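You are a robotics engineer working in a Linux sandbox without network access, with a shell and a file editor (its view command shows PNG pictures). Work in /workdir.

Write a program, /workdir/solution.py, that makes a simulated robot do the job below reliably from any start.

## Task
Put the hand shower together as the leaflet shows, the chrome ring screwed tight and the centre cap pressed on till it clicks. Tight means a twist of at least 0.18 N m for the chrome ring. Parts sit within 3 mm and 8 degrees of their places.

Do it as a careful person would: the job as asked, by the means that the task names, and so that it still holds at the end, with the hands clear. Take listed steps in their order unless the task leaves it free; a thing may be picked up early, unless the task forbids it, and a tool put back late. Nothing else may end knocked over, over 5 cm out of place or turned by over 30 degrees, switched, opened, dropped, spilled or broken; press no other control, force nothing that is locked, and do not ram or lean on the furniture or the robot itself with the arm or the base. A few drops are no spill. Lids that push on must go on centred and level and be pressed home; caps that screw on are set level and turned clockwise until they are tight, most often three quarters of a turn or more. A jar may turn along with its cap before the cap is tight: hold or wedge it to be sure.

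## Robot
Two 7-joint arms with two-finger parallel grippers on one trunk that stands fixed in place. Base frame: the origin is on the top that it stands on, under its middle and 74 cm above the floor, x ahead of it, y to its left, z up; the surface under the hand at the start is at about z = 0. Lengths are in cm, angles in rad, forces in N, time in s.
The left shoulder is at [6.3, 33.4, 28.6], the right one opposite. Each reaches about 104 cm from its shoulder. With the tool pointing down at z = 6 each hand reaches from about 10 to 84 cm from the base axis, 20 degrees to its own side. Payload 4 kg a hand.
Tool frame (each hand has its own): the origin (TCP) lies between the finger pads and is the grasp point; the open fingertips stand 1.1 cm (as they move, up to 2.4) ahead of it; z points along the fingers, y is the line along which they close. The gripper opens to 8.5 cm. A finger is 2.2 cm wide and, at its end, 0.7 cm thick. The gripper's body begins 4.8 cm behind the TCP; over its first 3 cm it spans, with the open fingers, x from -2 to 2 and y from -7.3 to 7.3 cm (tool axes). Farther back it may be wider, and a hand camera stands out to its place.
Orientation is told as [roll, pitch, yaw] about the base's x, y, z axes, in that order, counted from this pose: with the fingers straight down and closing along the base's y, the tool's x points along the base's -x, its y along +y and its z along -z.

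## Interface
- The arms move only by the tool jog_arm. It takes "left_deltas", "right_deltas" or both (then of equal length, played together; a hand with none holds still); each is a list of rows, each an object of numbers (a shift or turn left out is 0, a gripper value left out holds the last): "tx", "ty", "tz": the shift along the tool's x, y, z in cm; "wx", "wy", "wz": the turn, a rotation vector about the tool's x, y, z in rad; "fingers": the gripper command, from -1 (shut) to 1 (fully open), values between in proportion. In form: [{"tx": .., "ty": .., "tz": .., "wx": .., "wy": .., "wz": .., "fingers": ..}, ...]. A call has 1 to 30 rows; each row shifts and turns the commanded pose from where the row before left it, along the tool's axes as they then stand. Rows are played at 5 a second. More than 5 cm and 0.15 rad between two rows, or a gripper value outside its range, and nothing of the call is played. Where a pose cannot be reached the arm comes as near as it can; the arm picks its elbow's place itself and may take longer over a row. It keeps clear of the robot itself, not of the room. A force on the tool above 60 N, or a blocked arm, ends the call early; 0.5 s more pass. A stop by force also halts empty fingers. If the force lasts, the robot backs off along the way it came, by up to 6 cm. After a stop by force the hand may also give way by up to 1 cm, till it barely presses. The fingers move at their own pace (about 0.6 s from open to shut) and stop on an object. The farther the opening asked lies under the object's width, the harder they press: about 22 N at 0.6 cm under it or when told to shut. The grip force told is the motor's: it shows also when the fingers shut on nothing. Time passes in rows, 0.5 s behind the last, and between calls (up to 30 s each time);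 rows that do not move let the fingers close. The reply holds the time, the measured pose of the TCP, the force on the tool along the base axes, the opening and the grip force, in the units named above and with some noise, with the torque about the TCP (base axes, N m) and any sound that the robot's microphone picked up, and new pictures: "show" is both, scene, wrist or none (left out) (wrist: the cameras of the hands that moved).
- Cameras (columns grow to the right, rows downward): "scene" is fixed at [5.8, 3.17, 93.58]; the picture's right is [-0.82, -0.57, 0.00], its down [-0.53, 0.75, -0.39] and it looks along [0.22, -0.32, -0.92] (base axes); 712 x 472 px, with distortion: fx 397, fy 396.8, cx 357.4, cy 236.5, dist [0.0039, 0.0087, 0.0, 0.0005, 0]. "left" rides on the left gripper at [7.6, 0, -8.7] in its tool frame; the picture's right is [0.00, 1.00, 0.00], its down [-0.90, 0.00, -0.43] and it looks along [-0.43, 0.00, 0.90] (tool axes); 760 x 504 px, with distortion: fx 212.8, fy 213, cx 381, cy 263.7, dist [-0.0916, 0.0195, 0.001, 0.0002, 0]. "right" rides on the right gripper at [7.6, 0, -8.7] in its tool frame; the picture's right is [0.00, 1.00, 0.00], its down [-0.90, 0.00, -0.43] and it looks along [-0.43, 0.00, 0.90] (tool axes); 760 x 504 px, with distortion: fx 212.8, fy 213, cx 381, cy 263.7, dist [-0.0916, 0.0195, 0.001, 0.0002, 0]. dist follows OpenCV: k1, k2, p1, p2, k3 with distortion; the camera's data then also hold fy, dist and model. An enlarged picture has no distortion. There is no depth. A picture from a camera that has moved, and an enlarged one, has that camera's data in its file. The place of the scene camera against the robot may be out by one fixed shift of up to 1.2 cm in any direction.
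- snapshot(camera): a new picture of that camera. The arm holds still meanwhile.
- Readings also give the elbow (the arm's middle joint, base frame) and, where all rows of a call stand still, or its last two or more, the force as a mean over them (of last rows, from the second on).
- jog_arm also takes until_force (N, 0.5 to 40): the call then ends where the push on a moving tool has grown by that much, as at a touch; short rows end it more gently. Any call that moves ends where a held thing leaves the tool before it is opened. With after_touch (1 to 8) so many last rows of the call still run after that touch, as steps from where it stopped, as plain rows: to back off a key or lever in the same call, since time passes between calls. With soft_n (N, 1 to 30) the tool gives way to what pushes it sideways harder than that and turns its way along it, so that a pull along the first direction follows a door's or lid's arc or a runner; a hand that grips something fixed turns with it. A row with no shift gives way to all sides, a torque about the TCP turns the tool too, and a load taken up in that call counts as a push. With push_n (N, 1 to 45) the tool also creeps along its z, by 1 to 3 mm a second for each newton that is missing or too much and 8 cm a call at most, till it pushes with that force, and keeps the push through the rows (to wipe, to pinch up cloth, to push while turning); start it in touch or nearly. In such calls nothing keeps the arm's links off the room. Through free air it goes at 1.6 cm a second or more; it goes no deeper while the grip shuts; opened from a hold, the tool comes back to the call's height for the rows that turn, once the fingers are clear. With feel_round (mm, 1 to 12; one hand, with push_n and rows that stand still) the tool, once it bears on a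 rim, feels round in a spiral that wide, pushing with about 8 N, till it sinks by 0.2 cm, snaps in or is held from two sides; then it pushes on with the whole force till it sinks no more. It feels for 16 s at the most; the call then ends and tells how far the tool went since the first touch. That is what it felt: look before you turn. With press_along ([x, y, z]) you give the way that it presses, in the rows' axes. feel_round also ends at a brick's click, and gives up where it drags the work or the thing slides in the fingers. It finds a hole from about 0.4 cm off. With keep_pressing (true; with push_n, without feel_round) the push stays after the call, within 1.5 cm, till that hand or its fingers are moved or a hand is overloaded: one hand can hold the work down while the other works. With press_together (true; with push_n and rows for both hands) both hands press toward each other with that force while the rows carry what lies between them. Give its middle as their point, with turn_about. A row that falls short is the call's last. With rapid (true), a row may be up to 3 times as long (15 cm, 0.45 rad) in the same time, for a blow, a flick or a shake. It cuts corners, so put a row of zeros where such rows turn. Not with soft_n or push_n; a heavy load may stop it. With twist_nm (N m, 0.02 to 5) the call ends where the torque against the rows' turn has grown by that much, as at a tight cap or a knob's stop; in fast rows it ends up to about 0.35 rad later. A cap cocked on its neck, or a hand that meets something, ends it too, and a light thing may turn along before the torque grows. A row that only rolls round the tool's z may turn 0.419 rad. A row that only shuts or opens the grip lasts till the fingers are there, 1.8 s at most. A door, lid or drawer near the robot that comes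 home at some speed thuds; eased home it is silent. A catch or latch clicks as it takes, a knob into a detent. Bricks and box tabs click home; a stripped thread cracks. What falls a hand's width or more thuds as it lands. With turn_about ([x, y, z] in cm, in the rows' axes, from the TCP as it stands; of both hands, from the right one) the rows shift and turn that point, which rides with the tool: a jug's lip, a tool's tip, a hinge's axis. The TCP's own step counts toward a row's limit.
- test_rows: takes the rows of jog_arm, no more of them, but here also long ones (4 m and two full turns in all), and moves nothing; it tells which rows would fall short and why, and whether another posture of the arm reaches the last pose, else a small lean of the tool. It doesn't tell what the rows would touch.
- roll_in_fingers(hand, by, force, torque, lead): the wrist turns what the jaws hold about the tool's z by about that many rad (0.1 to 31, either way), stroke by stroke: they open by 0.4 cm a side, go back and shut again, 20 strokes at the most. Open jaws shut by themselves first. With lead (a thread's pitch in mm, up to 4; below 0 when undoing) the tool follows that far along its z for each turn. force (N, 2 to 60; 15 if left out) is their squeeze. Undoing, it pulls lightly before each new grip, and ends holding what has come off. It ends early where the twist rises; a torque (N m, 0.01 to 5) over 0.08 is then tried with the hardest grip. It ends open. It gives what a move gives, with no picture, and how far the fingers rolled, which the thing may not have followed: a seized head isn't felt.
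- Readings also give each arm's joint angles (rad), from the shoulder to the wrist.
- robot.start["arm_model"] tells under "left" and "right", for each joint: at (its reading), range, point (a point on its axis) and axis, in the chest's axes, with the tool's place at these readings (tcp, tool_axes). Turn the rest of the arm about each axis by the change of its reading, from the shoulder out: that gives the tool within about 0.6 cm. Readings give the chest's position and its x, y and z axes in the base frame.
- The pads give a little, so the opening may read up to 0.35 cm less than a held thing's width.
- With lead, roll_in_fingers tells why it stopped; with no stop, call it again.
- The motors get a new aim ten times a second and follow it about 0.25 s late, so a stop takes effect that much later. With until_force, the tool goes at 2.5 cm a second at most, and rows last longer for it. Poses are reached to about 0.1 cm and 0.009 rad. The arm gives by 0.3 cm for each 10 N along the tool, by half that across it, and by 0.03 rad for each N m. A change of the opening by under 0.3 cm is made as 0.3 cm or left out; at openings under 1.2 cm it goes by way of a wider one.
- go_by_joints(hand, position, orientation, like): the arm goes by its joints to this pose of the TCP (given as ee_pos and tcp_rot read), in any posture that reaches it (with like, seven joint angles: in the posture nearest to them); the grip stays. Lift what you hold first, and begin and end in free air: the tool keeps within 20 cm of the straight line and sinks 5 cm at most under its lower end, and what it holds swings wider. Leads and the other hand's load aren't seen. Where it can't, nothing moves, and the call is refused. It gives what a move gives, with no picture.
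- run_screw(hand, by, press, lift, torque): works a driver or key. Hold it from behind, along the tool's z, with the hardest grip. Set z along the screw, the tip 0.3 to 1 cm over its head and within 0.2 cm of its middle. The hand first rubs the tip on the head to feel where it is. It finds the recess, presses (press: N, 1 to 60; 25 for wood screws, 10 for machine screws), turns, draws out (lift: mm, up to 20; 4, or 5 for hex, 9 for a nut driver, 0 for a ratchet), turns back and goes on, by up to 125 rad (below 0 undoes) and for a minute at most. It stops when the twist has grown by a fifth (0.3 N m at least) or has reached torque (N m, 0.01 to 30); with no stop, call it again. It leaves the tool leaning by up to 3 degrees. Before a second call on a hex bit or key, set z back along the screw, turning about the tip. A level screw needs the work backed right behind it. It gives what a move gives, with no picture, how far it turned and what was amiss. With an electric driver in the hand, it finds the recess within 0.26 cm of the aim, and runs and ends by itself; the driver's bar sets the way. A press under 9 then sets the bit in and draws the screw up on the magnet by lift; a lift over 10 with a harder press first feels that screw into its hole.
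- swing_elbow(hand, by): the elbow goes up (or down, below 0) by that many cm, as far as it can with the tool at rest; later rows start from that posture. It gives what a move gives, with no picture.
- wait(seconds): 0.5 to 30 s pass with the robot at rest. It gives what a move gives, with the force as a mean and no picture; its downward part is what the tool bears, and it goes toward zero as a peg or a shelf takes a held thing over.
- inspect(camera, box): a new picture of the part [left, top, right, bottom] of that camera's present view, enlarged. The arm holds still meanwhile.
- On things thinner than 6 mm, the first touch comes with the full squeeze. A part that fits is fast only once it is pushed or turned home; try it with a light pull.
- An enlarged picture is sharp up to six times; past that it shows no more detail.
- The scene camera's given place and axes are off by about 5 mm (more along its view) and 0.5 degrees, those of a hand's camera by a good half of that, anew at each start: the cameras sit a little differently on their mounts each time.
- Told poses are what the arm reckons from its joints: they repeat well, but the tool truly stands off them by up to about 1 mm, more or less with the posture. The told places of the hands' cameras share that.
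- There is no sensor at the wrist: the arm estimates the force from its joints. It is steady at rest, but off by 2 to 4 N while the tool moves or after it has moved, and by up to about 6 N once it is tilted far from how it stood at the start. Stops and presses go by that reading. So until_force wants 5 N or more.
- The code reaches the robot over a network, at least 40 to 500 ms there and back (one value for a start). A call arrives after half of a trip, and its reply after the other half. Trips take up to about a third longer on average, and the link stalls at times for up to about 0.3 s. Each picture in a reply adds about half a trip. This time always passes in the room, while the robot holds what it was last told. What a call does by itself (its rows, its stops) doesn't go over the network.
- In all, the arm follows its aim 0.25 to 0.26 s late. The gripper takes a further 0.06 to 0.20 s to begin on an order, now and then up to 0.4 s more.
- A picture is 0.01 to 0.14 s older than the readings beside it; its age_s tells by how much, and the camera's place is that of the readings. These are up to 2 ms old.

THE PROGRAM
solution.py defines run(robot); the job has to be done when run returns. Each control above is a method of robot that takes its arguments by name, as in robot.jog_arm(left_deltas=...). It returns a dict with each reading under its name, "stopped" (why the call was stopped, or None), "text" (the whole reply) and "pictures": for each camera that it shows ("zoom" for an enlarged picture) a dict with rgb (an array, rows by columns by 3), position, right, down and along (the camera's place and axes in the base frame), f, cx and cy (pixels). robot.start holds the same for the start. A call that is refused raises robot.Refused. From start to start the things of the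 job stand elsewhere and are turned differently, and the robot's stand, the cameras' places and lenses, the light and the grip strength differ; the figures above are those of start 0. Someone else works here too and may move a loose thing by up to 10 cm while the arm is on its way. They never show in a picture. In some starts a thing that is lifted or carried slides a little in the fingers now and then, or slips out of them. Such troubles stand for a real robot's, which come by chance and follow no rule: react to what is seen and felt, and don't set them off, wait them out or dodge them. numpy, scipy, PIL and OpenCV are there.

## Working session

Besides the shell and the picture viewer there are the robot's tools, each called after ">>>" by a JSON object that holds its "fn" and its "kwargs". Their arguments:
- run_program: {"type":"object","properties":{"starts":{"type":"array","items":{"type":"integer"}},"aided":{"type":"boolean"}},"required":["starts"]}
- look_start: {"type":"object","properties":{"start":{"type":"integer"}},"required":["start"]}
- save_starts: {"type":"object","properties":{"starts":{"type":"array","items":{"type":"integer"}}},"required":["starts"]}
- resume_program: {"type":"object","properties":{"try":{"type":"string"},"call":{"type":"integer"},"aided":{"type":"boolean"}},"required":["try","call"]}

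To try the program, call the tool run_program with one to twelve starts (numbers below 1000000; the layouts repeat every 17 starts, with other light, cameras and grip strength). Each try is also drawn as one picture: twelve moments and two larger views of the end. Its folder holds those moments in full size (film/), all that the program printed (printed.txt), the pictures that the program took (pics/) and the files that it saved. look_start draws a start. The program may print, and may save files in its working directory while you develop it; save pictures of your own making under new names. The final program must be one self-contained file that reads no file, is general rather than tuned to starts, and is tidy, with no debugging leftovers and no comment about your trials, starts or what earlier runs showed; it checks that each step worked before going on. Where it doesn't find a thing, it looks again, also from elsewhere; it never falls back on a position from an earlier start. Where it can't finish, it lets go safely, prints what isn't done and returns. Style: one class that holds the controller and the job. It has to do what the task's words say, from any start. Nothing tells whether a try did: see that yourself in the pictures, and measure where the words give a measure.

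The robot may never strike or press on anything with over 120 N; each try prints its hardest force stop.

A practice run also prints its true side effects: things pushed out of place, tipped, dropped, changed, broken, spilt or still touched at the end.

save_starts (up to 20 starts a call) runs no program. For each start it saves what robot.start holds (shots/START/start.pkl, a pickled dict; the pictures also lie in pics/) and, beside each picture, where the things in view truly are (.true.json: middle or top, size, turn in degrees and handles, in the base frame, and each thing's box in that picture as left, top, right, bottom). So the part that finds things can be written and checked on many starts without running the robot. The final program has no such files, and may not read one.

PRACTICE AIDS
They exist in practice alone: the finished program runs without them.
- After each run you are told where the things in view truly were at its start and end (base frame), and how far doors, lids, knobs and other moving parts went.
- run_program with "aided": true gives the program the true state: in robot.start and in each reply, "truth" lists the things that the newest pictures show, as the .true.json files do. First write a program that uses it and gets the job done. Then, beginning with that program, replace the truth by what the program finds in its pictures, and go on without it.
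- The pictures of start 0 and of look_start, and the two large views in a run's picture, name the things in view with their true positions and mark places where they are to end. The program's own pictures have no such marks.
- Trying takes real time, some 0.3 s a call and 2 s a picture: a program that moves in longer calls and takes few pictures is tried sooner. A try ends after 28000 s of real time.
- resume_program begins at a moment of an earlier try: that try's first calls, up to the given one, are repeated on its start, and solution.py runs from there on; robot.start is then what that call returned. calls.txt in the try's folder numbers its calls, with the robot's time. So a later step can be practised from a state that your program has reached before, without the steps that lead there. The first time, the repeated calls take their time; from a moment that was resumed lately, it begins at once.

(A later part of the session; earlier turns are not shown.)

```bash
cd /workdir && sed -n 800,1130p main.py
```

```text
            self.place[HANDLE] = np.array([*head[:2], PARTS[HANDLE].height, turn])

    def overlook(self, spot, distance=38, slant=0.0, unlike=()):
        """Brings a free hand's camera to look at a spot on the table, that much from aside, and returns that hand.
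        It keeps away from where the views `unlike` were taken."""
        choices, stands = [], grid(np.arange(12) * np.pi / 6, (0, 0.3, 0.6), (-slant, slant))
        for hand in [hand for hand in SIDE if not self.held[hand]]:
            sight = self.mount[hand][0] + distance * (stands[:, 2:] * [0, 1, 0] + [-0.09, 0, 1])
            poses = self.unwound(hand, holding(np.array([*spot[:2], 0, 0]), np.hstack([sight, stands[:, :2]])))
            eyes = poses[:, :3] + tool_axes(poses) @ self.mount[hand][0]
            cost = risk(self.clearance(hand, poses, OPEN) - 1) + (5 + 60 * slant) * poses[:, 4]
            cost += 0.03 * length((poses - self.aim[hand])[:, :3]) + 0.5 * abs(poses[:, 3] - self.aim[hand][3])
            cost += self.random.random(len(poses)) + sum(20 * np.exp(-length(eyes - view.position) / 8) for view in unlike)
            choices.append((cost.min(), hand, poses[cost.argmin()]))
        cost, hand, pose = min(choices, key=lambda choice: choice[0])
        if slant and cost > 80:
            raise RuntimeError('there is no room for a close look')
        self.travel(hand, pose)
        if self.state[hand + '_width'] < OPEN - 0.5:
            self.set_fingers(hand, OPEN)
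        return hand

    def survey_spots(self):
        return [spot for spot in SURVEY_SPOTS if np.append(spot, 0) @ unit(self.wall[1]) < self.wall[0] - 12]

    def find(self, names, near=()):
        """Looks for parts that lie flat, around the spots `near`, then all over the table, twice."""
        before = {name: self.place.pop(name) for name in names if name in self.place}
        try:
            for least, spot in [(least, spot) for least in (0.74, 0.6) for spot in (*near, *self.survey_spots())]:
                missing = [name for name in names if name not in self.place]
                if missing:
                    self.scan(self.overlook(spot), missing, least)
            if not all(name in self.place for name in names):
                raise RuntimeError('not found: ' + ', '.join(name for name in names if name not in self.place))
        finally:
            self.place = {**before, **self.place}

    def find_handle(self):
        self.find([HANDLE], [self.place.get(HANDLE, self.trail)])

    def seek(self, name, near):
        """Looks for a lost part around the spots `near`, then all over the table.
        Returns its centre and its axis, however it lies, and close views of it."""
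        part, fits, examined = PARTS[name], [], []
        for spot in (*near, *self.survey_spots()):
            wide = self.shoot(self.overlook(spot), CLEAR_VIEW)
            for guess in self.candidates(wide, part, 0.22, fallen=True):
                middle, views = np.array([*guess[:2], 2.5]), []
                with suppress(RuntimeError):
                    while len(views) < 3 and all(length(middle - other) > 1 for other in examined):
                        views.append(self.close_up(self.overlook(middle, 22, 0.45, views), middle, 7))
                examined.append(middle)
                for _ in range(3 * (len(views) > 1)):
                    fits.append((*self.pose_in_space(views, part, guess[:3], wide.position), views))
                    if fits[-1][0] > part.sure:
                        return fits[-1][1:]
        level = [fit for fit in fits if fit[0] > 0.7 * part.sure and abs(fit[2][2]) > 0.97
                 and all(length(fit[1][:2] - place[:2]) > 1.5 for place in self.place.values())]
        if not level:
            raise RuntimeError(f'not found: {name}')
        return max(level, key=lambda fit: fit[0])[1:]

    def map_room(self, views):
        """Finds the leaflet and the wall, both as pale against the wooden table."""
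        cell, reach, levels = 0.5, 110, (0, 3, 6, 9, 12)
        maps = []
        for view in views:
            masks = self.colours(view)
            image = np.float32(np.dstack([masks['white'], masks['wood'], ~masks['wood']]))
            maps.append([self.from_above(view, image, np.array([0, 0, z]), reach, cell, cv2.BORDER_CONSTANT)[0]
                         for z in levels])
        maps = np.array(maps)

        def contrast(level, pale, wood, layer=0):
            a, b = (np.rint((np.clip(p[..., :2], -reach, reach) + reach) / cell).astype(int) for p in (pale, wood))
            return (maps[:, level, a[..., 0], a[..., 1], layer] * maps[:, level, b[..., 0], b[..., 1], 1]).sum(0).mean(-1)

        def leaflet_score(poses, gap):
            foot, back, side = poses[:, None] * [1, 1, 0], unit(poses[:, 2:]), unit(poses[:, 2:] + np.pi / 2)
            bottom = foot + np.linspace(-1, 1, 14)[:, None] * (LEAFLET_HALF_WIDTH - gap) * side
            score = 4 * contrast(0, bottom + gap * back, bottom - gap * back)
            outward = np.array([[1], [-1]]) * side
            for level, z in list(enumerate(levels))[1:]:
                edge = foot + z / np.tan(LEAFLET_SLOPE) * back + LEAFLET_HALF_WIDTH * outward
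                score += contrast(level, edge - gap * outward, edge + gap * outward)
            return score / 8

        poses = grid(np.arange(20, 80, 2.0), np.arange(-50, 51, 2.0), np.arange(-2.1, 2.11, 0.1))
        best = poses[leaflet_score(poses, 2.5).argmax()]
        poses = best + grid(np.arange(-3, 3.1, 0.3), np.arange(-3, 3.1, 0.3), np.arange(-0.12, 0.121, 0.02))
        score = leaflet_score(poses, 1.5) + leaflet_score(poses, 0.6)
        x, y, away = poses[score.argmax()]
        self.leaflet = np.array([x, y, 0]), away

        walls = grid(np.arange(30, 110, 0.5), away + np.arange(-0.2, 0.21, 0.01))
        back, side = unit(walls[:, 1:]), unit(walls[:, 1:] + np.pi / 2)
        behind = walls[:, 0] - back[:, 0] @ self.leaflet[0] - LEAFLET_HALF_WIDTH * abs(np.sin(walls[:, 1] - away))
        room = walls[:, 0] - np.max([back[:, 0] @ shoulder for shoulder in self.shoulder.values()], 0)
        possible = (behind > LEAFLET_DEPTH - 1) & (behind < LEAFLET_DEPTH + 12) & (room > 10)
        line = walls[:, :1, None] * back + np.arange(-100, 101, 2.0)[:, None] * side
        edge = sum(contrast(0, line + gap * back, line - gap * back, 2) for gap in (0.5, 1.5, 4)) / 3
        self.wall = walls[(2 * possible + edge - 0.001 * behind - 0.002 * np.minimum(room, 20)).argmax()]
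        return score.max()

    def survey(self):
        """Finds the leaflet, the wall and all parts."""
        views = [self.view(picture) for picture in self.robot.start['pictures'].values()]
        for spot in SURVEY_SPOTS:
            if self.map_room(views) > 2.7:
                break
            hand = self.overlook(spot)
            views.append(self.view(self.robot.snapshot(camera=hand)['pictures'][hand]))
        self.find(SEARCH_ORDER)
        self.rack = [self.place[name][:2] for name in (SEAL, PLATE) if self.place[name][2] > RACK_TOP]

    def calibrate(self, hand):
        """Finds how the hand's camera truly sits, from pictures of one large part from several sides."""
        def stations(name):
            back, height, turn = np.array([(*stand, turn) for turn in np.arange(-2.4, 2.5, 0.6)
                                           for stand in ((0, 4), (7.6, 9), (3, 18))]).T
            heading = bearing(self.place[name][:3] - self.shoulder[hand]) + turn
            poses = np.column_stack([self.place[name][:3] - back[:, None] * unit(heading), heading, 0 * heading])
            poses[:, 2] = np.maximum(poses[:, 2] + height, 5.5)
            free = (self.clearance(hand, poses, OPEN) > 1).reshape(-1, 3).all(1)
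            poses = poses.reshape(-1, 3, 5)[free]
            return poses[np.linspace(0, len(poses) - 1, 3).astype(int)] if len(poses) else poses

        targets = {name: stations(name) for name in (DISC, CHAMBER, PLATE)}
        name = max(targets, key=lambda name: np.ptp(targets[name][..., 3]) if len(targets[name]) else -1)
        poses = [pose for index, group in enumerate(targets[name]) for pose in group[::1 if index % 2 else -1]]
        self.camera_error[hand], views = np.zeros(6), []
        for pose in poses:
            self.travel(hand, pose)
            views.append(self.close_up(hand, self.place[name], 3.8))
        self.lift(hand, 3)

        def misfit(values):
            points = [self.unproject(self.corrected(view, values), pixel, place[2]) for view, pixel in sightings]
            return np.append((np.array(points)[:, :2] - values[6:]) / 0.03, values[:6] / ([0.3] * 3 + [0.005] * 3))

        place, error = self.place[name].copy(), np.zeros(6)
        for spare in (len(views) // 2, 1):
            seen = [self.measure(self.corrected(view, error), PARTS[name], place, 1.4) for view in views]
            sightings = [(view, self.project(self.corrected(view, error), spot[:3]))
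                         for view, spot in zip(views, seen) if spot is not None]
            if len(sightings) < max(len(views) - spare, 3):
                break
            fit = least_squares(misfit, np.append(error, place[:2]))
            error, place[:2] = fit.x[:6], fit.x[6:]
            if spare == 1 and abs(fit.fun).max() < 5:
                self.camera_error[hand], self.place[name] = error, place
                return
        self.find([name], [place])
        raise RuntimeError(f'the pictures of the {hand} camera do not agree')

    # ------------------------------------------------------- choosing how to hold

    @staticmethod
    def grips(name, along=(7.5, 9.5, 11.5), leans=np.arange(-3, 6) * 0.15):
        """All ways to take a part; the handle is taken that far along its shaft."""
        part = PARTS[name]
        headings = {HANDLE: np.arange(2) * np.pi, WHEEL: (np.arange(8) + 0.5) * np.pi / 4}
        offsets = {HANDLE: along, SEAL: (-2.6, 2.6)}
        heading, lean, offset = grid(headings.get(name, np.arange(24) * np.pi / 12), leans,
                                     offsets.get(name, [0])).T
        cos, sin = np.cos(lean), np.sin(lean)
        ahead = offset * np.cos(heading) * (name == HANDLE) - sin
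        up = part.height - part.bite - 1.1 * abs(sin)
        return np.column_stack([ahead * cos + up * sin, offset * (name == SEAL),
                                ahead * sin - up * cos + fingertip(part.width), heading, lean])

    @staticmethod
    def seats(name, handle):
        """The places on the head where a part may end."""
        part = PARTS[name]
        x, y, _ = handle[:3] + (name == STRAINER) * HOLE_OFFSET * unit(handle[3])
        return grid([x], [y], [part.seat + part.height], handle[3] + np.arange(0, 2 * np.pi - 0.01, part.period))

    def looking_down(self, hand, poses, head):
        """The poses raised and shifted so that the camera is right over the head."""
        poses = raised(poses, HOVER)
        poses[..., :2] = (head[:3] - tool_axes(poses) @ self.mount[hand][0])[..., :2]
        return poses

    def effort(self, hand, name, poses, head=None, width=None):
        """How awkward each of the poses is for taking or leaving a part; with `head`, the poses are over it."""
        shape, poses = poses.shape[:-1], self.unwound(hand, poses.reshape(-1, 5))
        needed = [poses, raised(poses, HOVER)] + ([] if head is None else [self.looking_down(hand, poses, head)])
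        skip = (name,) if head is None else (name, HANDLE)
        opening = min((width or PARTS[name].width) + FINGER_PLAY, OPEN)
        cost = risk(np.min([self.clearance(hand, each, opening, skip) for each in needed], 0))
        cost += 0.2 * abs(poses[:, 3] - bearing(poses[:, :3] - self.shoulder[hand]))
        if head is not None:
            cost += 200 * (abs(poses[:, 4]) > 0.16) + 200 * (name == STRAINER) * abs(np.sin(poses[:, 3] - head[3]))
        return cost.reshape(shape)

    def cheapest(self, name, poses, awkward, grips, goals, head=None, width=None):
        """The best way to take a part at one of the poses and leave it at one of the goals, in the grip that goes
        with that pose: its cost, the hand, the index of the pose, and the goal."""
        choices, way = [], 0.02 * length((goals[:, :2] - poses[:, :2].mean(0)))[:, None]
        for hand in SIDE:
            cost = self.effort(hand, name, poses, None, width) + awkward + 0.02 * length((poses - self.aim[hand])[:, :3])
            best = np.argsort(cost + 200 * (head is not None) * (abs(grips[:, 4]) > 0.16))[:24]
            cost = cost[best] + self.effort(hand, name, holding(goals[:, None], grips[best]), head, width) + way
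            goal, index = np.unravel_index(cost.argmin(), cost.shape)
            choices.append((cost.min(), hand, best[index], goals[goal]))
        return min(choices, key=lambda choice: choice[0])

    def plan(self, name, goals, head=None):
        """The cost, hand, grip and goal of the best way to bring a part that lies flat to one of the goals."""
        grips = self.grips(name)
        awkward = (20 if name in (SEAL, PLATE) else 10) * abs(grips[:, 4]) + 2 * (grips[:, 4] != 0)
        awkward += (name == HANDLE) * (length(grips[:, :3]) - 7.5) / 2
        cost, hand, index, goal = self.cheapest(name, holding(self.place[name], grips), awkward, grips, goals, head)
        return cost, hand, grips[index], goal

    def rescue_plan(self, name, centre, axis):
        """The cost, hand, pose, opening, grip and goal of the best way to take a part that lies askew and lay it on
        the table. It is best taken across a level diameter, a seal ring that does not stand on edge by its wall.
        The change of lean between taking and leaving turns its top up, or as far that way as the hand can lean.
        A small part has to stick out of the fingers far enough to be stood on the table, or it falls over."""
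        part, by_wall, small = PARTS[name], name == SEAL and axis[2] > 0.35, PARTS[name].radius < 1
        heading, lean, side, ahead, sign = grid(
            bearing(axis) + np.arange(24) * np.pi / 12, np.arange(-4, 6) * 0.15, (-2.7, 2.7) if by_wall else [0],
            (-0.9, -0.5, 0, 0.5) if small else [0], (1, -1) if name in REVERSIBLE and not by_wall else [1]).T
        closing, axis = unit(heading + np.pi / 2), sign[:, None] * axis
        share = (closing * axis).sum(1)
        along = abs(share).clip(0, 1) * (not by_wall)
        widths = np.sqrt(1 - along ** 2) * (2 * part.radius if name == SEAL and not by_wall else part.width)
        widths += along * part.height
        spots = centre + side[:, None] * normalised(closing - 0.999 * share[:, None] * axis)
        poses = np.column_stack([spots, heading, lean])
        axes, tip = tool_axes(poses), fingertip(widths)
        ahead = ahead if small else -np.clip(1.8 * np.sin(lean), -0.7, 0.7)
        lowest = np.maximum(spots[:, 2] - 0.5, 0.03) + 1.1 * abs(np.sin(lean))
        depth = (lowest - spots[:, 2] + ahead * np.sin(lean)) / -np.cos(lean)
        poses[:, :3] -= ahead[:, None] * axes[..., 0] + (tip - depth)[:, None] * axes[..., 2]
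        line = (spots - poses[:, :3])[:, None] + np.linspace(-0.4, 0.4, 9)[:, None] * part.height * axis[:, None]
        line = line @ axes
        touched = ((abs(line[..., 0]) < 1.05) & (line[..., 2] < tip[:, None] - 0.08)).mean(1)

        tilt = (wrap(np.arctan2((unit(heading) * axis).sum(1), axis[:, 2]) - 1) + 1) * (along < 0.7) * (not by_wall)
        ends = np.column_stack([np.zeros((len(lean), 4)), np.clip(lean + tilt, -0.6, 1.2 if small else 1.4)])
        up = tool_axes(ends)[:, 2]
        was_up = (axes @ up[..., None])[..., 0]
        level = (was_up * axis).sum(1).clip(-1, 1)
        under = extent(part, level) - ((centre - poses[:, :3]) * was_up).sum(1)
        heights = np.max([under, 10 * ends[:, 4] - 9.6, 1.1 * abs(up[:, 0]) + tip * abs(up[:, 2])], 0)
        ends[:, :3] = (part.height - heights - 0.2)[:, None] * up

        awkward = 2 * (spots[:, 2].max() - spots[:, 2]) + 150 * along * np.sqrt(1 - along ** 2)
        awkward += 40 * np.maximum(np.arccos(level) - 0.1, 0) * (not by_wall) + 12 * lean ** 2 + 4 * ends[:, 4] ** 2
        awkward += small * (25 * (heights - under) + 100 * np.maximum(0.5 - touched, 0))
        awkward += 3 * self.random.random(len(lean))
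        goals = self.free_places(name, 12)
        cost, hand, index, goal = self.cheapest(name, poses, awkward, ends, goals, width=widths.max())
        return cost - awkward[index], hand, self.unwound(hand, poses[index]), widths[index], ends[index], goal

    def screw_plan(self, handle):
        """The cost, the turning hand, its first and last pose in a stroke, and the other hand's grip on the shaft."""
        choices, grips = [], self.grips(HANDLE, (11, 13.5, 16))
        upright = next(grip for grip in self.grips(RING) if not grip[3:].any())
        for hand, holder in OTHER.items():
            turns = bearing(handle[:3] - self.shoulder[hand]) + np.linspace(2.7, -2.7, 19)
            sweep = holding(grid(handle[:1], handle[1:2], [PARTS[RING].seat + PARTS[RING].height], turns), upright)
            holds = self.body(holder, self.unwound(holder, holding(handle, grips)), 3)
            room = np.min([np.minimum(self.apart(self.body(hand, poses, 7.4), holds),
                                      self.clearance(hand, poses, 7.4, (HANDLE, RING))[:, None])
                           for poses in (sweep, raised(sweep, HOVER))], 0)
            hold_cost = self.effort(holder, HANDLE, holding(handle, grips)) + 2 * abs(grips[:, 4])
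            for count in (4, 7, 10):
                cost = risk(np.array([room[first:first + count + 1].min(0) for first in range(19 - count)]) - 0.5)
                cost += hold_cost + 10 / count
                first, grip = np.unravel_index(cost.argmin(), cost.shape)
                choices.append((cost.min(), hand, sweep[[first, first + count]], grips[grip]))
        return min(choices, key=lambda choice: choice[0])

    def work_cost(self, handle):
        """How awkward the job is with the handle at this place."""
        grips = self.grips(STRAINER)
        poses = holding(self.seats(STRAINER, handle)[:, None], grips[~grips[:, 3:].any(1)])
        return self.screw_plan(handle)[0] + min(self.effort(hand, STRAINER, poses, handle).min() for hand in SIDE)

    def free_places(self, name, count):
        """Places on the table that are clear of everything and in easy reach of both arms, best first."""
        turns = np.arange(12) * np.pi / 6
        places = grid(np.arange(20, 58, 4), np.arange(-24, 25, 4), [PARTS[name].height], turns[:12 if name == HANDLE else 1])
        outlines, others = np.array([self.outline(name, place) for place in places]), self.obstacles((name,))
        free = (length(outlines[:, :, None, :2] - others[:, :2]) - others[:, 2] - outlines[..., 2:3]).min((1, 2))
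        free = np.minimum(free, self.room_distance(outlines[..., :3] * [1, 1, 0] + [0, 0, 8]).min(1) - 5)
        reach = np.array([length(places[:, :2] - shoulder[:2]) for shoulder in self.shoulder.values()])
        near = self.place.get(name, self.trail)[:2]
        cost = risk(free / 2 - 1) + (((reach - 47) / 15) ** 4).sum(0) + 0.02 * length(places[:, :2] - near)
        best = places[np.argsort(cost)[:count]]
        return best if name == HANDLE else np.array([place + [0, 0, 0, turn] for place in best for turn in turns])

    # ---------------------------------------------------------------- handling

    def sight(self, hand, name, place):
        """The place of a part that should lie right under the hand."""
        part = PARTS[name]
        view = self.close_up(hand, place, part.radius + 1.6)
        seen = self.measure(view, part, self.on_or_off_rack(view, part, place, 1.4), 1.4, 0.6)
        if seen is None or abs(seen[3] - place[3]) > 0.25:
            raise RuntimeError(f'the {name} is no longer where it was seen')
        return seen

    def grasp(self, hand, name, grip, expected, play):
        """Shuts the fingers, which have to stop at the expected width, give or take the play."""
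        width = self.set_fingers(hand, expected - 0.6)
        if abs(width - expected) > play:
            raise RuntimeError(f'the fingers missed the {name}')
        self.held[hand] = SimpleNamespace(name=name, width=width, grip=grip.copy(), balls=[])
        return self.held[hand]

    def take(self, hand, name, grip):
        """Goes to a part, looks at it on the way down and shuts the fingers on it."""
        part = PARTS[name]
        pose = self.unwound(hand, holding(self.place[name], grip))
        self.travel(hand, raised(pose, HOVER), [pose])
        self.set_fingers(hand, part.width + FINGER_PLAY * (1 + (name == HANDLE)))
        place = self.trail = self.place.pop(name)
        if name != HANDLE:
            place = self.sight(hand, name, place)
            pose = self.unwound(hand, holding(place, grip))
        self.move(hand, raised(pose, HOVER), raised(pose, part.height - part.bite + 0.6))
        if name != HANDLE:
            view = self.close_up(hand, place, part.radius + 0.6)
            if self.match(view, self.tones(view), part, place[:3], 0.4)[1] < 0.45:
                raise RuntimeError(f'the {name} is no longer under the fingers')
```

```bash
cd /workdir && sed -n 1130,1460p main.py
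```

```text
                raise RuntimeError(f'the {name} is no longer under the fingers')
        if self.lower(hand, pose[2] + 0.1, 0.3) > pose[2] + 0.4:
            self.stuck[hand].append(pose)
            raise RuntimeError(f'the fingers met something on the way down to the {name}')
        self.settle(hand, pose, 0.06)
        load = self.grasp(hand, name, grip, part.width, 0.3)
        position, axes = self.measured(hand)
        load.grip[[0, 2]] = ((place[:3] - position) @ axes)[[0, 2]]
        self.place[name] = place

    def pick_up(self, hand, name, grip):
        self.take(hand, name, grip)
        load, pose = self.held[hand], self.aim[hand]
        for x, y, radius, _ in self.outline(name):
            middle = np.array([x, y, self.place[name][2] - PARTS[name].height + radius / 2])
            centres = (middle + radius / 2 * unit(np.arange(6) * np.pi / 3) - pose[:3]) @ tool_axes(pose)
            load.balls += [(*centre, radius / 2) for centre in centres]
        del self.place[name]
        self.lift(hand, CARRY)

    def check_load(self, hand):
        load = self.held[hand]
        if load:
            self.trail = self.aim[hand]
            if self.state[hand + '_width'] < load.width - 0.3 or 'left the tool' in (self.state['stopped'] or ''):
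                self.held[hand] = None
                raise RuntimeError(f'the {load.name} slipped out of the fingers')

    def release(self, hand):
        load, self.held[hand] = self.held[hand], None
        self.set_fingers(hand, max(load.width + 0.7 + 2 * (load.name == HANDLE), 1.25))
        self.back_off(hand)

    def set_down(self, hand, goal):
        load = self.held[hand]
        pose = self.unwound(hand, holding(goal, load.grip))
        self.travel(hand, raised(pose, CARRY + abs(pose[4])), [raised(pose, HOVER), pose])
        self.lower(hand, pose[2] - 0.3)
        self.release(hand)

    def rescue(self, name, centre, axis):
        """Takes a part that lies askew, lifts it clear and lays it on a free spot."""
        part, self.trail = PARTS[name], centre
        cost, hand, pose, width, grip, goal = self.rescue_plan(name, centre, axis)
        if cost > 300:
            raise RuntimeError(f'there is no room to take the {name}')
        size = np.hypot(part.radius, part.height / 2)
        self.travel(hand, raised(pose, HOVER), [pose])
        self.set_fingers(hand, width + FINGER_PLAY)
        self.move(hand, raised(pose, size + 1))
        self.lower(hand, pose[2], 0.3)
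        load = self.grasp(hand, name, grip, width, 0.7 if name == SEAL and width > 1 else 0.35)
        load.balls = [(*(centre - pose[:3]) @ tool_axes(pose), size)]
        on_head = length(centre[:2] - self.place[HANDLE][:2]) < size + 1
        self.lift(hand, max(CARRY, on_head * (POST_TOP + size + 0.5 - centre[2])))
        self.set_down(hand, goal)

    def recover(self, name):
        """Seeks a lost part, and lays it down anew till it lies level and top up."""
        part, near = PARTS[name], [self.trail]
        for _ in range(5):
            centre, axis, views = self.seek(name, near)
            axis = self.top_end(views, part, centre, axis)
            if abs(axis[2]) < 0.22 and abs(centre[2] - part.radius) < 0.25:
                axis = unit(bearing(axis))
            if axis[2] > 0 and part.radius * length(axis[:2]) < (0.45 if part.vanes else 0.25):
                moved = length(centre[:2] - self.seats(name, self.place[HANDLE])[0, :2]) > 0.45
                if moved and name != STRAINER and abs(centre[2] - part.height / 2 - part.seat) < 0.35:
                    self.note_handle(centre)
                    if length(centre[:2] - self.place[HANDLE][:2]) < 0.1:
                        raise RuntimeError('the handle has been moved')
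                height = part.height + RACK_TOP * (name in (SEAL, PLATE) and centre[2] > 0.8)
                place = self.lies_flat(views, part, np.array([*centre[:2], height, 0]), 0.6)
                if place is not None and abs(centre[2] + part.height / 2 - height) < 0.4:
                    self.place[name] = place
                    return
            self.rescue(name, centre, axis)
            near = [self.trail, centre]
        raise RuntimeError(f'the {name} does not come to lie flat')

    def locate_head(self, hand):
        """Measures the head from right above. Tells whether it is still there; if not, the handle is sought."""
        known = self.place[HANDLE]
        head = np.array([*known[:2], self.top.height, known[3]])
        view = self.close_up(hand, head, 3.9)
        head = hole = self.measure(view, self.top, head, 1.2)
        if head is not None and WHEEL not in self.done:
            part, height = (PARTS[STRAINER], 4.0) if STRAINER in self.done else (HOLE, head[2])
            hole = self.measure(view, part, np.array([*self.seats(STRAINER, head)[0, :2], height, 0]), 0.45)
            if hole is not None:
                known[3] += wrap(bearing(hole - head) - known[3])
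        if hole is None:
            self.find_handle()
            return False
        known[:2] = head[:2]
        return True

    def handiest(self, name, poses, hands):
        """The one of the hands that does best at the head, and the index of its best pose there."""
        head = self.place[HANDLE]
        cost = np.array([self.effort(hand, name, poses, head) + 0.03 * length(head[:3] - self.aim[hand][:3])
                         + 0.3 * abs(self.unwound(hand, poses)[:, 3] - self.aim[hand][3]) for hand in hands])
        if cost.min() > 60:
            raise RuntimeError('the head is out of reach')
        which, index = np.unravel_index(cost.argmin(), cost.shape)
        return hands[which], index

    def over_head(self, height):
        """The handiest hand for the head, and its upright pose there with the TCP at that height."""
        poses = grid(*self.place[HANDLE][:2, None], [height], np.arange(24) * np.pi / 12, [0])
        hand, index = self.handiest(CAP, poses, list(SIDE))
        return hand, self.unwound(hand, poses[index])

    def approach_head(self, hand):
        """Carries the load to the head and measures that. Returns the seat for the load."""
        load = self.held[hand]
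        for _ in range(3):
            poses = holding(self.seats(load.name, self.place[HANDLE]), load.grip)
            index = self.handiest(load.name, poses, [hand])[1]
            pose = self.unwound(hand, poses[index])
            self.travel(hand, self.looking_down(hand, pose, self.place[HANDLE]), [raised(pose, HOVER), pose])
            if self.locate_head(hand):
                return self.seats(load.name, self.place[HANDLE])[index]
        raise RuntimeError('the head cannot be made out')

    def measure_load(self, hand):
        """Looks how the part sits in the fingers now."""
        load, (position, axes) = self.held[hand], self.measured(hand)
        expected = np.append(position + axes @ load.grip[:3], bearing(axes[:, 0]) - load.grip[3])
        view = self.close_up(hand, expected, PARTS[load.name].radius + 0.8)
        seen = self.measure(view, PARTS[load.name], expected, 0.7, 0.58 if load.name == SEAL else 0.45)
        if seen is None or length((seen - expected)[:2]) > 0.35:
            raise RuntimeError(f'the {load.name} has shifted in the fingers')
        axes = view.tool[1]
        load.grip[:4] = *(seen[:3] - view.tool[0]) @ axes, load.grip[3] + np.clip(expected[3] - seen[3], -0.2, 0.2)

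    def put_on(self, hand):
        """Brings the load onto its seat and lets go of it there."""
        load = self.held[hand]
        name, part = load.name, PARTS[load.name]
        seat = self.approach_head(hand)
        pose = self.unwound(hand, holding(seat, load.grip))
        self.move(hand, raised(pose, HOVER), raised(pose, POST_TOP + 0.6 - part.seat))
        self.measure_load(hand)
        pose = self.unwound(hand, holding(seat, load.grip))
        self.settle(hand, raised(pose, part.entry + 0.4 - part.seat))
        pose[2] += SEAL_DROP * (name == SEAL)
        high = self.lower(hand, pose[2] - 0.4 * (name != SEAL)) - pose[2]
        for feel in ({}, {'feel_round': 1.5}, {'feel_round': 3}):
            if high > (0.45 if feel else 0.2) and name != SEAL:
                self.press(hand, [{}] * 10, push_n=8, press_along=list(-tool_axes(pose)[2]), **feel)
                high = self.aim[hand][2] - pose[2]
        if high > (2.0 if name == RING else 0.5):  # a ring that has caught the thread would take the handle along
            raise RuntimeError(f'the {name} stops {high:.1f} cm above its seat')
        self.release(hand)

    def seen_on_seat(self, name):
        """Looks whether a part lies on its seat: from above and, where its height may be wrong, also from aside."""
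        part, head = PARTS[name], self.place[HANDLE]
        goal, views = self.seats(name, head)[0], []
        hand, pose = self.over_head(max(goal[2] - 1.5, 4.5))
        stands = [raised(pose, HOVER)] * (name not in (SEAL, STRAINER)) + [self.looking_down(hand, pose, head)]
        for stand in stands:
            self.travel(hand, stand)
            views.append(self.close_up(hand, goal, part.radius + 1))
        if name == DISC:  # the strainer fills its side hole
            part = describe(name, part.radius, part.height, part.colour, part.rims[:1])
        seen = self.lies_flat(views, part, goal, 0.5)
        if seen is None or name in (CHAMBER, PLATE) and abs(seen[3] - goal[3]) > 0.13:
            return False
        if name == SEAL:  # dark all round, and close to the white neck
            rings = seen[:3] + np.array([[[2.3]], [[2.72]]]) * unit(np.arange(48) * np.pi / 24) + [[[0, 0, 0.7]], [[0] * 3]]
            neck, seal = self.sample(views[0], self.tones(views[0]).mean(-1), rings)
            if np.median(neck - seal) < 1.35 or np.mean(neck < np.median(neck) - 0.5) > 0.15:
                return False
        if name != STRAINER:
            head[:2] = seen[:2]
        return True

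    def seated(self, name):
        """Whether a part is on its seat. The seal ring, which may hang on the neck, is also pressed down."""
        seen = self.seen_on_seat(name)
        return seen if name != SEAL else self.press_seal() and (seen or self.seen_on_seat(name))

    def press_seal(self):
        """Goes down with a fingertip on each side of the neck. Tells whether they get as low as the seal ring lies."""
        hand, pose = self.over_head(SEAL_TOP + fingertip(5.35))
        self.travel(hand, raised(pose, HOVER))
        self.set_fingers(hand, 5.35)
        self.lower(hand, pose[2] + 1.4, 0.5)
        if not self.state['stopped']:
            self.settle(hand, raised(pose, 1.4))
            self.lower(hand, pose[2] - 0.1)
        high = self.measured(hand)[0][2] - pose[2]
        self.lift(hand, HOVER - high)
        return high < 0.25

    def press_cap(self):
        """Presses on the cap with shut fingers, harder and harder, till it clicks."""
        hand, pose = self.over_head(PARTS[CAP].seat + PARTS[CAP].height + fingertip(0))
        self.travel(hand, raised(pose, 3))
        self.set_fingers(hand, 0)
        self.settle(hand, raised(pose, 0.8), 0.08)
        self.lower(hand, pose[2] - 0.4)
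        clicked = any(self.press(hand, [{}] * 8, push_n=force).get('heard') for force in (15, 25, 35, 45, 45))
        self.back_off(hand)
        if not clicked:
            raise RuntimeError(f'the {CAP} did not click')

    def screw_ring(self):
        """One hand holds the shaft; the other turns the ring clockwise, stroke by stroke, till it is tight."""
        self.find_handle()
        _, hand, (first, last), hold = self.screw_plan(self.place[HANDLE])
        self.take(OTHER[hand], HANDLE, hold)
        self.travel(hand, raised(first, HOVER))
        self.set_fingers(hand, 7.4)
        ring = np.array([*first[:2], self.top.height, 0])
        ring = self.measure(self.close_up(hand, ring, 4.2), self.top, ring, 1.4)
        if ring is None:
            raise RuntimeError(f'the {RING} cannot be made out')
        first[:2] = last[:2] = self.place[HANDLE][:2] = ring[:2]
        self.move(hand, raised(first, HOVER), raised(first, 2.5))
        self.lower(hand, first[2], 0.3)
        turned, sunk, stops = 0, 0, 0
        while stops < 2 and turned < 25:
            self.settle(hand, raised(first, -sunk), 0.06)
            self.set_fingers(hand, PARTS[RING].width - 0.8)
            start = self.measured(hand)[0][2]
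            rows = [{'wz': 0.05}] * 8 if stops else [{'wz': 0.15}] * int((first[3] - last[3]) / 0.15)
            self.aim[hand] = (first + last) / 2
            stopped = self.press(hand, rows, push_n=6, twist_nm=TIGHT_NM)['stopped']
            turned, sunk = turned + first[3] - self.aim[hand][3], sunk + start - self.aim[hand][2]
            stops = stops + 1 if 'torque' in (stopped or '') else 0
            self.set_fingers(hand, 6.9)
        self.back_off(hand)
        self.release(OTHER[hand])
        if stops < 2:
            raise RuntimeError(f'the {RING} does not get tight')
        self.top.height -= THREAD_SINK

    # ----------------------------------------------------------------- the job

    def shift(self, hand, name, grip, goal):
        self.pick_up(hand, name, grip)
        self.set_down(hand, goal)
        self.place[name] = goal.copy()

    def arrange_handle(self):
        """Moves the handle to a better place if the job cannot be done well where it lies."""
        if HANDLE in self.place and self.work_cost(self.place[HANDLE]) < 8:
            return
        self.find_handle()
        goals = self.free_places(HANDLE, 60)
        costs = np.array([self.work_cost(goal) for goal in goals])
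        detour, hand, grip, goal = self.plan(HANDLE, goals[costs < costs.min() + 1.5])
        if costs.min() + detour / 4 + 3 < self.work_cost(self.place[HANDLE]):
            self.shift(hand, HANDLE, grip, goal)

    def bring(self, name):
        """Picks a part up and puts it on, by way of a handier spot on the table where that is needed."""
        if name not in self.place:
            self.recover(name)
        cost, hand, grip, _ = self.plan(name, self.seats(name, self.place[HANDLE]), self.place[HANDLE])
        if cost > 12:
            detour, helper, first_grip, spot = self.plan(name, self.free_places(name, 5))
            if detour + 6 < cost:
                self.shift(helper, name, first_grip, spot)
                cost, hand, grip, _ = self.plan(name, self.seats(name, self.place[HANDLE]), self.place[HANDLE])
        if cost > 100:
            raise RuntimeError(f'there is no room to take the {name}')
        self.pick_up(hand, name, grip)
        self.put_on(hand)

    def fit(self, name):
        """Puts a part on, unless it came down on its seat in a mishap."""
        if name in self.place or not self.seated(name):
            self.bring(name)
            if not self.seated(name):
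                raise RuntimeError(f'the {name} is not on its seat')
        if name == CAP:
            self.press_cap()
        if name in (DISC, CHAMBER, PLATE, RING):
            self.top = on_top(PARTS[name], PARTS[name].seat + PARTS[name].height)

    def free_hands(self):
        """Gets both hands empty and off the work. A part that is carried is laid on the table."""
        for hand in SIDE:
            load, width = self.held[hand], self.state[hand + '_width']
            if load and (load.name in self.place or width < load.width - 0.3):
                self.held[hand] = None
            if not self.held[hand]:
                self.set_fingers(hand, max(width + 1, 1.25))
            if self.aim[hand][2] < 12:
                self.back_off(hand)
        for hand, load in self.held.items():
            if load:
                goals = self.free_places(load.name, 10)
                self.set_down(hand, goals[self.effort(hand, load.name, holding(goals, load.grip)).argmin()])

    def insist(self, step, *arguments):
        """Does a step. After a mishap it frees the hands and begins the step again."""
        for attempt in range(ATTEMPTS):
            try:
                if attempt:
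                    self.free_hands()
                return step(*arguments)
            except (RuntimeError, self.robot.Refused) as mishap:
                print(f'Mishap: {mishap}.')
        raise RuntimeError('too many mishaps in one step')

    def run(self):
        try:
            self.insist(self.survey)
            for hand in SIDE:
                self.insist(self.calibrate, hand)
            self.insist(self.arrange_handle)
            for name in STEPS:
                self.insist(self.fit, name)
                if name == RING:
                    self.insist(self.screw_ring)
                self.done.append(name)
        except Exception as reason:  # whatever went wrong, the hands have to let go
            print(f'Giving up: {reason}. Not done: {", ".join(STEPS[len(self.done):])}.')
        with suppress(RuntimeError, self.robot.Refused):
            self.free_hands()


def run(robot):
    ShowerAssembly(robot).run()
```

```bash
cd /workdir && cat dbg.py && cat t_tmp.py && cat stub.py && cat exp_drop2.py && cat ed.py && cat rep.py
```

```text
import sys,pickle,traceback,numpy as np,cv2
sys.path.insert(0,'/workdir')
import main
from main import *
np.set_printoptions(precision=2,suppress=True,linewidth=200)
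OUT=None; ELB=[]; CUR=[]
def print(*a):
    global OUT
    OUT=OUT or open('dbg.txt','w'); OUT.write(' '.join(map(str,a))+'\n'); OUT.flush()
def mp(*a):
    e=sys.exc_info()[1]
    if CUR: CUR.append(0); pickle.dump({k:v for k,v in vars(CUR[0]).items() if k not in('robot','log','state','fit')}|{'start0':CUR[0].robot.start,'state':{k:v for k,v in CUR[0].state.items() if k!='pictures'}},open(f'mishap{len(CUR)-1}.pkl','wb'))
    print('PRINT',*a,'' if e is None else ' < '.join(f'{f.name}:{f.lineno}' for f in traceback.extract_tb(e.__traceback__)[::-1] if 'main' in f.filename))
    if 'Giving' in a[0] or 'CRASH' in a[0]: __import__('builtins').print(*[str(x)[:110] for x in a])
main.print=mp
class Spy:
    def __init__(s,robot): s._r=robot; s.T={}; s.n=0; s.start=robot.start; s.Refused=robot.Refused; s.t=0; s.note(robot.start); s.pics=0
    def note(s,r):
        for t in r.get('truth',None) or []: s.T[t['name']]=dict(t,at=s.n)
        s.t=r.get('time',s.t)
    def __getattr__(s,k):
        f=getattr(s._r,k)
        def g(**kw):
            r=f(**kw); s.n+=1; s.note(r); s.pics+=len(r.get('pictures') or {})
            if r.get('heard'): print(f'   [{s.n}] HEARD',r['heard'])
            if r.get('stopped') and 'as much as was asked' not in r['stopped']: print(f'   [{s.n}] STOPPED',r['stopped'][:170])
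            return r
        return g
class Dbg(ShowerAssembly):
    def __init__(s,robot):
        super().__init__(Spy(robot)); s.log=[]
    def tr(s,name):
        t=s.robot.T.get('shower handle' if name in(HANDLE,'side hole') else name)
        if t is None: return None
        c=np.array(t['centre'],float); a=np.radians(t['yaw'])
        if name in(HANDLE,'side hole'): return np.array([*(c-(8.05+1.35*(name!=HANDLE))*unit(a))[:2],3,a+np.pi]),t
        return np.array([*c[:2],t['foot_top_z'][1]-.2*(name==SEAL),a+np.pi*(name==DISC)]),t
    def cmp(s,name,p):
        q=s.tr(name)
        if q is None or p is None: return ''
        d=p-q[0]; d[3]=np.degrees(wrap(d[3],2*np.pi if name==HANDLE else PARTS[name].period)) if name==HANDLE or name in PARTS and PARTS[name].marks else 0
        return f'err {d} tilt {q[1]["tilt"]}'+(' (old)' if q[1]['at']<s.robot.n else '')
    def say(s,*a): print(f'[{s.robot.n} t{s.robot.t:.0f}]',*a)
    def shoot(s,hand,box):
        v=super().shoot(hand,box); v.n=s.robot.n; v.hand=hand
        s.log.append(dict(vars(v),rgb=cv2.imencode('.jpg',v.rgb,[1,97])[1],T=dict(s.robot.T),calls=[],by=sys._getframe(2).f_code.co_name+'/'+sys._getframe(1).f_code.co_name)); return v
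    def match(s,*a):
        r=super().match(*a); s.scores.append(round(float(r[1]),2)); return r
    scores=[]
    def measure(s,view,part,guess,search,*a,**k):
        by=sys._getframe(1).f_code.co_name; name=part.name
        p=super().measure(view,part,guess,search,*a,**k)
        if by!='measure':
            s.log[-1]['calls'].append((by,part,guess.copy(),search,a,p))
            if by!='calibrate' and not (by=='scan' and p is None and max(s.scores)<.5) or p is None and by!='scan': s.say('  ',by,name,s.scores,p,'moved %.2f'%length((p-guess)[:2]) if p is not None else guess,s.cmp(name,p))
            s.scores=[]
        return p
    def calibrate(s,hand):
        super().calibrate(hand); x=s.camera_error[hand]; s.say('calibrated',hand,x[:3],x[3:6]*1000)
    def truth(s,name):
        t=s.robot.T.get(name); return t and f"true {t['centre']} tilt {t['tilt']} foot {t['foot_top_z'][0]}"+(' (old)' if t['at']<s.robot.n else '')
    def pose_in_space(s,views,part,guess,eye):
        r=super().pose_in_space(views,part,guess,eye); s.say('  POSE',part.name,'%.2f'%r[0],r[1],r[2],'guess',guess,s.truth(part.name)); return r
    def rescue_plan(s,name,centre,axis):
        r=super().rescue_plan(name,centre,axis); s.say('RESCUE',name,centre,'tilt %.0f'%np.degrees(np.arccos(axis[2])),s.truth(name),'cost %.0f'%r[0],r[1],r[2][2:],'w %.1f end %.2f'%(r[3],r[4][4]),r[5][:2]); return r
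    def recover(s,name):
        super().recover(name); s.say('RECOVERED',name,s.place[name],s.truth(name))
    def grasp(s,hand,name,*a):
        try: return super().grasp(hand,name,*a)
        finally: s.t_grip=s.robot.t; s.say('  grasp width',s.state[hand+'_width'])
    def seen_on_seat(s,name):
        r=super().seen_on_seat(name); s.say('  seat',name,r,'' if r else 'NOTSEATED',s.truth(name)); return r
    def find(s,names,near=()):
        s.say('find',list(names)); super().find(names,near)
        for n in names: s.say('  found',n,s.place[n],s.cmp(n,s.place[n]))
    def overlook(s,spot,*a):
        h=super().overlook(spot,*a); s.say(' overlook',spot,h,s.aim[h]); return h
    def jog(s,hand,rows,**o):
        r=super().jog(hand,rows,**o)
        if s.leaflet is not None:
            el=np.array(r[hand+'_elbow'],float); c=s.body(hand,s.aim[hand][None])[0][0]; m=c[-4]
            ELB.append((hand,s.robot.n,s.aim[hand].copy(),el,m,np.array(r[hand+'_joint angles']),s.wall.copy(),s.measured(hand)[0]))
            if 'short' in r['text'] or 'clear of' in r['text']: s.say('TEXT',s.aim[hand],np.array(r[hand+'_joint angles']),[l for l in r['text'].split('\n') if 'short' in l or 'clear of' in l])
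            if s.room_distance(el)<10 and length(el-s.last_el.get(hand,0))>1 or r['stopped'] and 'blocked' in r['stopped']: s.say('      elbow',hand,el,'model',m,'room %.1f'%s.room_distance(el),'aim',s.aim[hand],np.array(r[hand+'_joint angles'])); s.last_el[hand]=el
        return r
    last_el={}
    def map_room(s,v):
        r=super().map_room(v); s.say('room',r,s.leaflet,s.wall); return r
    def parking(s,hand,k):
        for p in super().parking(hand,k): s.say(' parking',hand,p); yield p
    def take(s,hand,name,grip):
        s.say('take',hand,name,grip); super().take(hand,name,grip); s.t_grip=s.robot.t; s.say(' took',s.held[hand].grip,s.held[hand].width,s.aim[hand],s.state[hand+'_ft_force'])
    def set_down(s,hand,goal):
        s.say('set_down',hand,goal); super().set_down(hand,goal)
    def measure_load(s,hand):
        g=s.held[hand].grip.copy(); super().measure_load(hand); s.say(' load change',s.held[hand].grip-g)
    def lower(s,hand,to,*a):
        z=super().lower(hand,to,*a); s.say('   lower to %.2f got %.2f'%(to,z),s.state[hand+'_ft_force'],'TOUCH' if s.state['stopped'] else ''); return z
    def press(s,hand,rows,**o):
        r=super().press(hand,rows,**o); s.say('   press',o.get('push_n'),s.aim[hand],s.state[hand+'_ft_force'],s.state[hand+'_wrist_torque'],s.state[hand+'_width']); return r
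    def free_hands(s):
        s.say('free_hands',{k:(t['centre'],t['tilt'],t['yaw']) for k,t in s.robot.T.items() if t['tilt']>3}); super().free_hands()
    def fit(s,name):
        s.say('=== fit',name); super().fit(name)
        T=s.robot.T; h=T['shower handle']['yaw']
        s.say('TURNS after',name,'handle',h,{k.split()[-1]:round(float(np.degrees(wrap(np.radians(T[k]['yaw']-h),PARTS[k].period)))) for k in (DISC,CHAMBER,PLATE) if k in s.done+[name]},'z',T[name]['centre'][2],'tilt',T[name]['tilt'])
    def straighten(s,hand):
        m=s.body(hand,s.aim[hand][None])[0][0,-4]; a=length(m-s.state[hand+'_elbow']); q=s.state[hand+'_joint angles'][2]; t=s.robot.t; n=s.robot.n
        super().straighten(hand); s.say('     straighten',hand,'%.1f -> %.1f q3 %.2f -> %.2f dt %.1f calls %d'%(a,length(m-s.state[hand+'_elbow']),q,s.state[hand+'_joint angles'][2],s.robot.t-t,s.robot.n-n),s.measured(hand)[0]-s.aim[hand][:3])
    def check_load(s,hand):
        if s.held[hand] and 'left the tool' in (s.state['stopped'] or ''): s.say('SLIP',s.held[hand].name,s.aim[hand],'since grip %.1f s'%(s.robot.t-s.t_grip))
        super().check_load(hand)
def go(robot,fn=None):
    global OUT
    OUT=None; ELB.clear(); d=Dbg(robot); CUR[:]=[d]
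    try: (fn or Dbg.run)(d)
    except Exception as e: d.say(' < '.join(f'{f.name}:{f.lineno}' for f in traceback.extract_tb(e.__traceback__)[::-1] if 'main' in f.filename)); main.print('CRASH',repr(e))
    d.say('end; pictures',d.robot.pics)
    pickle.dump(d.log,open('log.pkl','wb')); pickle.dump(ELB,open('elb.pkl','wb'))
def resume(robot,run,k,fn=None):
    M=pickle.load(open(f'/workdir/runs/{run}/mishap{k}.pkl','rb')); now=robot.start
    class R:
        Refused=robot.Refused; start=M.pop('start0',None) or pickle.load(open(f'/workdir/shots/{run.split("start")[1]}/start.pkl','rb'))
        def __getattr__(s,k): return getattr(robot,k)
    def rest(s):
        vars(s).update(M); s.state.update(now); s.robot.note(now); s.free_hands()
        if fn: return fn(s)
        for name in STEPS[len(s.done):]:
            s.insist(s.fit,name)
            if name==RING: s.insist(s.screw_ring)
            s.done.append(name)
    go(R(),rest)
import pickle,sys,time
from dbg import *
M=pickle.load(open('runs/042_start62/mishap2.pkl','rb'))
s=ShowerAssembly.__new__(ShowerAssembly); vars(s).update(M)
for name,c,ax in ((STRAINER,(40,0,.5),(1,0,0)),(STRAINER,(40,0,.56),(0,1,0)),(STRAINER,(70,-10,.5),(.7,.7,0)),(CAP,(40,0,.7),(1,0,0)),(CAP,(40,0,.7),(-1,0,0)),(CAP,(40,0,.7),(0,1,0)),(CAP,(40,0,.65),(0,0.01,-1)),(PLATE,(40,0,.25),(0,0.01,-1)),(CHAMBER,(40,0,.65),(0,0.01,-1)),(RING,(40,0,1.85),(0,0.01,-1)),(RING,(40,0,2.88),(0,1,0)),(DISC,(40,0,2.4),(0,1,0)),(WHEEL,(40,0,1.4),(0,1,0)),(SEAL,(40,0,2.9),(0,1,0)),(SEAL,(40,0,2),(0,.7,.7))):
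    P=dict(s.place); s.place.pop(name,None); t=time.time(); c=np.array(c,float); ax=normalised(np.array(ax,float))
    cost,hand,pose,w,end,goal=s.rescue_plan(name,c,ax); s.place=P
    loc=(c-pose[:3])@tool_axes(pose); ep=holding(goal,end); E=tool_axes(ep); a2=E@(ax@tool_axes(pose)); c2=ep[:3]+E@loc
    __import__('builtins').print(name[:6],'cost %.0f'%cost,hand,pose[2:],'w %.1f'%w,'local',loc,'end lean %.2f z %.2f'%(end[4],ep[2]),'tilt %.0f'%np.degrees(np.arccos(a2[2])),'drop %.2f'%(c2[2]-extent(PARTS[name],a2[2])-.2),'%.1fs'%(time.time()-t))
import sys; sys.path.insert(0,'/workdir')
from dbg import go
def run(robot): go(robot)
import sys; sys.path.insert(0,'/workdir')
from dbg import *
def drop(s,name,kind,rng):
    part=PARTS[name]; H=s.place[HANDLE]
    cost,hand,grip,goal=s.plan(name,s.free_places(name,8))
    s.pick_up(hand,name,grip)
    for k in range(200):
        lean=rng.uniform(0,.3)
        if kind=='head': xy=H[:2]+rng.uniform(.3,4)*unit(rng.uniform(0,7))[:2]; z=rng.uniform(7.5,10)
        elif kind=='shaft': xy=H[:2]-rng.uniform(5,15)*unit(H[3])[:2]+rng.normal(size=2); z=rng.uniform(4.5,7)
        elif kind=='rack': xy=s.rack[rng.integers(len(s.rack))]+rng.normal(size=2)*2; z=rng.uniform(3,6)
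        else: xy=goal[:2]+rng.normal(size=2)*2; z=rng.uniform(4,8); lean=rng.uniform(.5,1.45)
        g=grip.copy(); g[4]=lean
        pose=s.unwound(hand,holding(np.array([*xy,z+part.height,rng.uniform(0,7)]),g))
        if s.clearance(hand,np.array([pose,raised(pose,4)]),part.width+1).min()>0.3: break
    else: pose=s.aim[hand]
    s.travel(hand,pose); s.held[hand]=None; s.set_fingers(hand,part.width+1.5); s.robot.wait(seconds=1); s.lift(hand,4)
    raise RuntimeError('DROPPED')
def exp(s):
    rng=np.random.default_rng(int(abs(s.state['left_ee_pos'][0]*1e4+s.state['right_ee_pos'][1]*1e6)))
    kinds=dict(zip(STEPS,rng.permutation(['head','head','head','head','shaft','rack','free','free'])))
    fit=s.fit
    def fit2(name):
        if name in kinds and name in s.place:
            s.say('DROP',name,kinds[name]); drop(s,name,kinds.pop(name),rng)
        fit(name)
    s.fit=fit2
    s.run()
def run(robot): go(robot,exp)
class Ed:
    def __init__(s,f='/workdir/main.py'): s.f=f; s.t=open(f).read()
    def rep(s,a,b):
        assert s.t.count(a)==1,(s.t.count(a),a)
        s.t=s.t.replace(a,b)
    def span(s,a,b,new):
        assert s.t.count(a)==1,(s.t.count(a),a)
        i=s.t.index(a); j=s.t.index(b,i) if b else len(s.t)
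        s.t=s.t[:i]+new+s.t[j:]
    def save(s): open(s.f,'w').write(s.t); compile(s.t,s.f,'exec')
import sys,glob,re
for d in sorted(glob.glob(f'/workdir/runs/{sys.argv[1]}_*'),key=lambda d:int(d.split('start')[1])):
    L=open(d+'/dbg.txt').read().split('\n'); print('---',d.split('/')[-1],L[-2])
    last=None
    for i,l in enumerate(L):
        show='RESCUE' in l or 'RECOVERED' in l or 'NOTSEATED' in l or 'DROP' in l or 'PRINT' in l or 'SLIP' in l or 'TEXT' in l or ('free_hands' in l and '{}' not in l) or 'blocked' in l or 'force' in l and 'STOPPED' in l
        m=re.search(r'elbow.*room ([\d.]+)',l)
        if m and float(m.group(1))<8.5: show=True
        m=re.search(r'load change \[(.*)\]',l)
        if m and max(abs(float(x)) for x in m.group(1).split())>.2: show=True; l=L[i-1]+' | '+l
        m=re.search(r'measure_load.*tilt (\d+)',l)
        if m and int(m.group(1))>2: show=True
        if 'TURNS after centre' in l and max(abs(int(x)) for x in re.findall(r"': (-?\d+)",l))>3: show=True
        l=re.sub(r'\s+',' ',l); l=re.sub(r' < (fit|insist):.*','',l)
        if show and l!=last: print(l[:200]); last=l
```

```bash
cd /workdir && cp main.py main_v7.py && time python t_tmp.py
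```

```text
inlet  cost 21 left [2.7 0.  0.6] w 1.0 local [-0.5   0.    2.33] end lean -0.60 z 2.87 tilt 159 drop 0.08 0.6s
inlet  cost 21 left [2.63 1.57 0.75] w 1.0 local [-0.5  -0.    2.36] end lean -0.60 z 2.87 tilt 167 drop 0.09 0.5s
inlet  cost 580 right [2.65 1.05 0.15] w 1.4 local [0.5  0.   2.25] end lean -0.60 z 3.26 tilt 131 drop 0.00 0.5s
centre cost 15 left [ 2.89 -3.14  0.3 ] w 1.6 local [0.   0.   2.29] end lean -0.60 z 3.05 tilt 38 drop 0.00 0.4s
centre cost 17 left [ 2.87 -0.    0.6 ] w 1.6 local [-0.5   0.    2.28] end lean -0.60 z 2.87 tilt 21 drop 0.22 0.5s
centre cost 18 left [ 2.87 -1.57  0.6 ] w 1.6 local [-0.5  -0.    2.28] end lean -0.60 z 2.87 tilt 21 drop 0.22 0.4s
centre cost 11 right [ 2.76 -0.79 -0.15] w 1.6 local [-0.9   0.    2.27] end lean 1.20 z 2.77 tilt 103 drop -0.00 0.4s
nozzle cost 3 left [ 2.44 -2.36 -0.6 ] w 4.7 local [0.7  0.   2.18] end lean 1.40 z 4.60 tilt 66 drop 2.45 0.3s
spray  cost 20 right [ 2.55  2.62 -0.6 ] w 4.8 local [0.7  0.   1.83] end lean 1.40 z 4.60 tilt 65 drop 2.34 0.3s
chrome cost 6 left [ 3.59 -1.31 -0.6 ] w 5.8 local [0.7  0.   1.63] end lean 1.40 z 4.60 tilt 66 drop 1.43 0.4s
chrome cost 3 left [ 4.58  1.57 -0.3 ] w 5.8 local [0.53 0.   1.61] end lean 1.27 z 3.31 tilt 0 drop 1.29 0.4s
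divert cost 5 left [ 4.31 -1.57 -0.6 ] w 4.8 local [ 0.7  -0.    1.83] end lean 0.97 z 2.33 tilt 180 drop 1.17 0.4s
pulse  cost 10 left [ 3.51 -1.57 -0.6 ] w 2.9 local [ 0.7  -0.    2.08] end lean 0.97 z 2.47 tilt 180 drop 1.22 0.4s
seal r cost 3 left [ 4.64 -1.57 -0.6 ] w 5.8 local [0.7  0.   1.63] end lean 0.97 z 2.22 tilt 180 drop 1.57 0.4s
seal r cost 1 left [ 5.89 -0.    0.  ] w 0.5 local [-0.   -1.91  3.89] end lean 0.00 z 6.19 tilt 45 drop 0.00 0.4s
real	0m6.722s
user	0m6.250s
sys	0m0.672s
```

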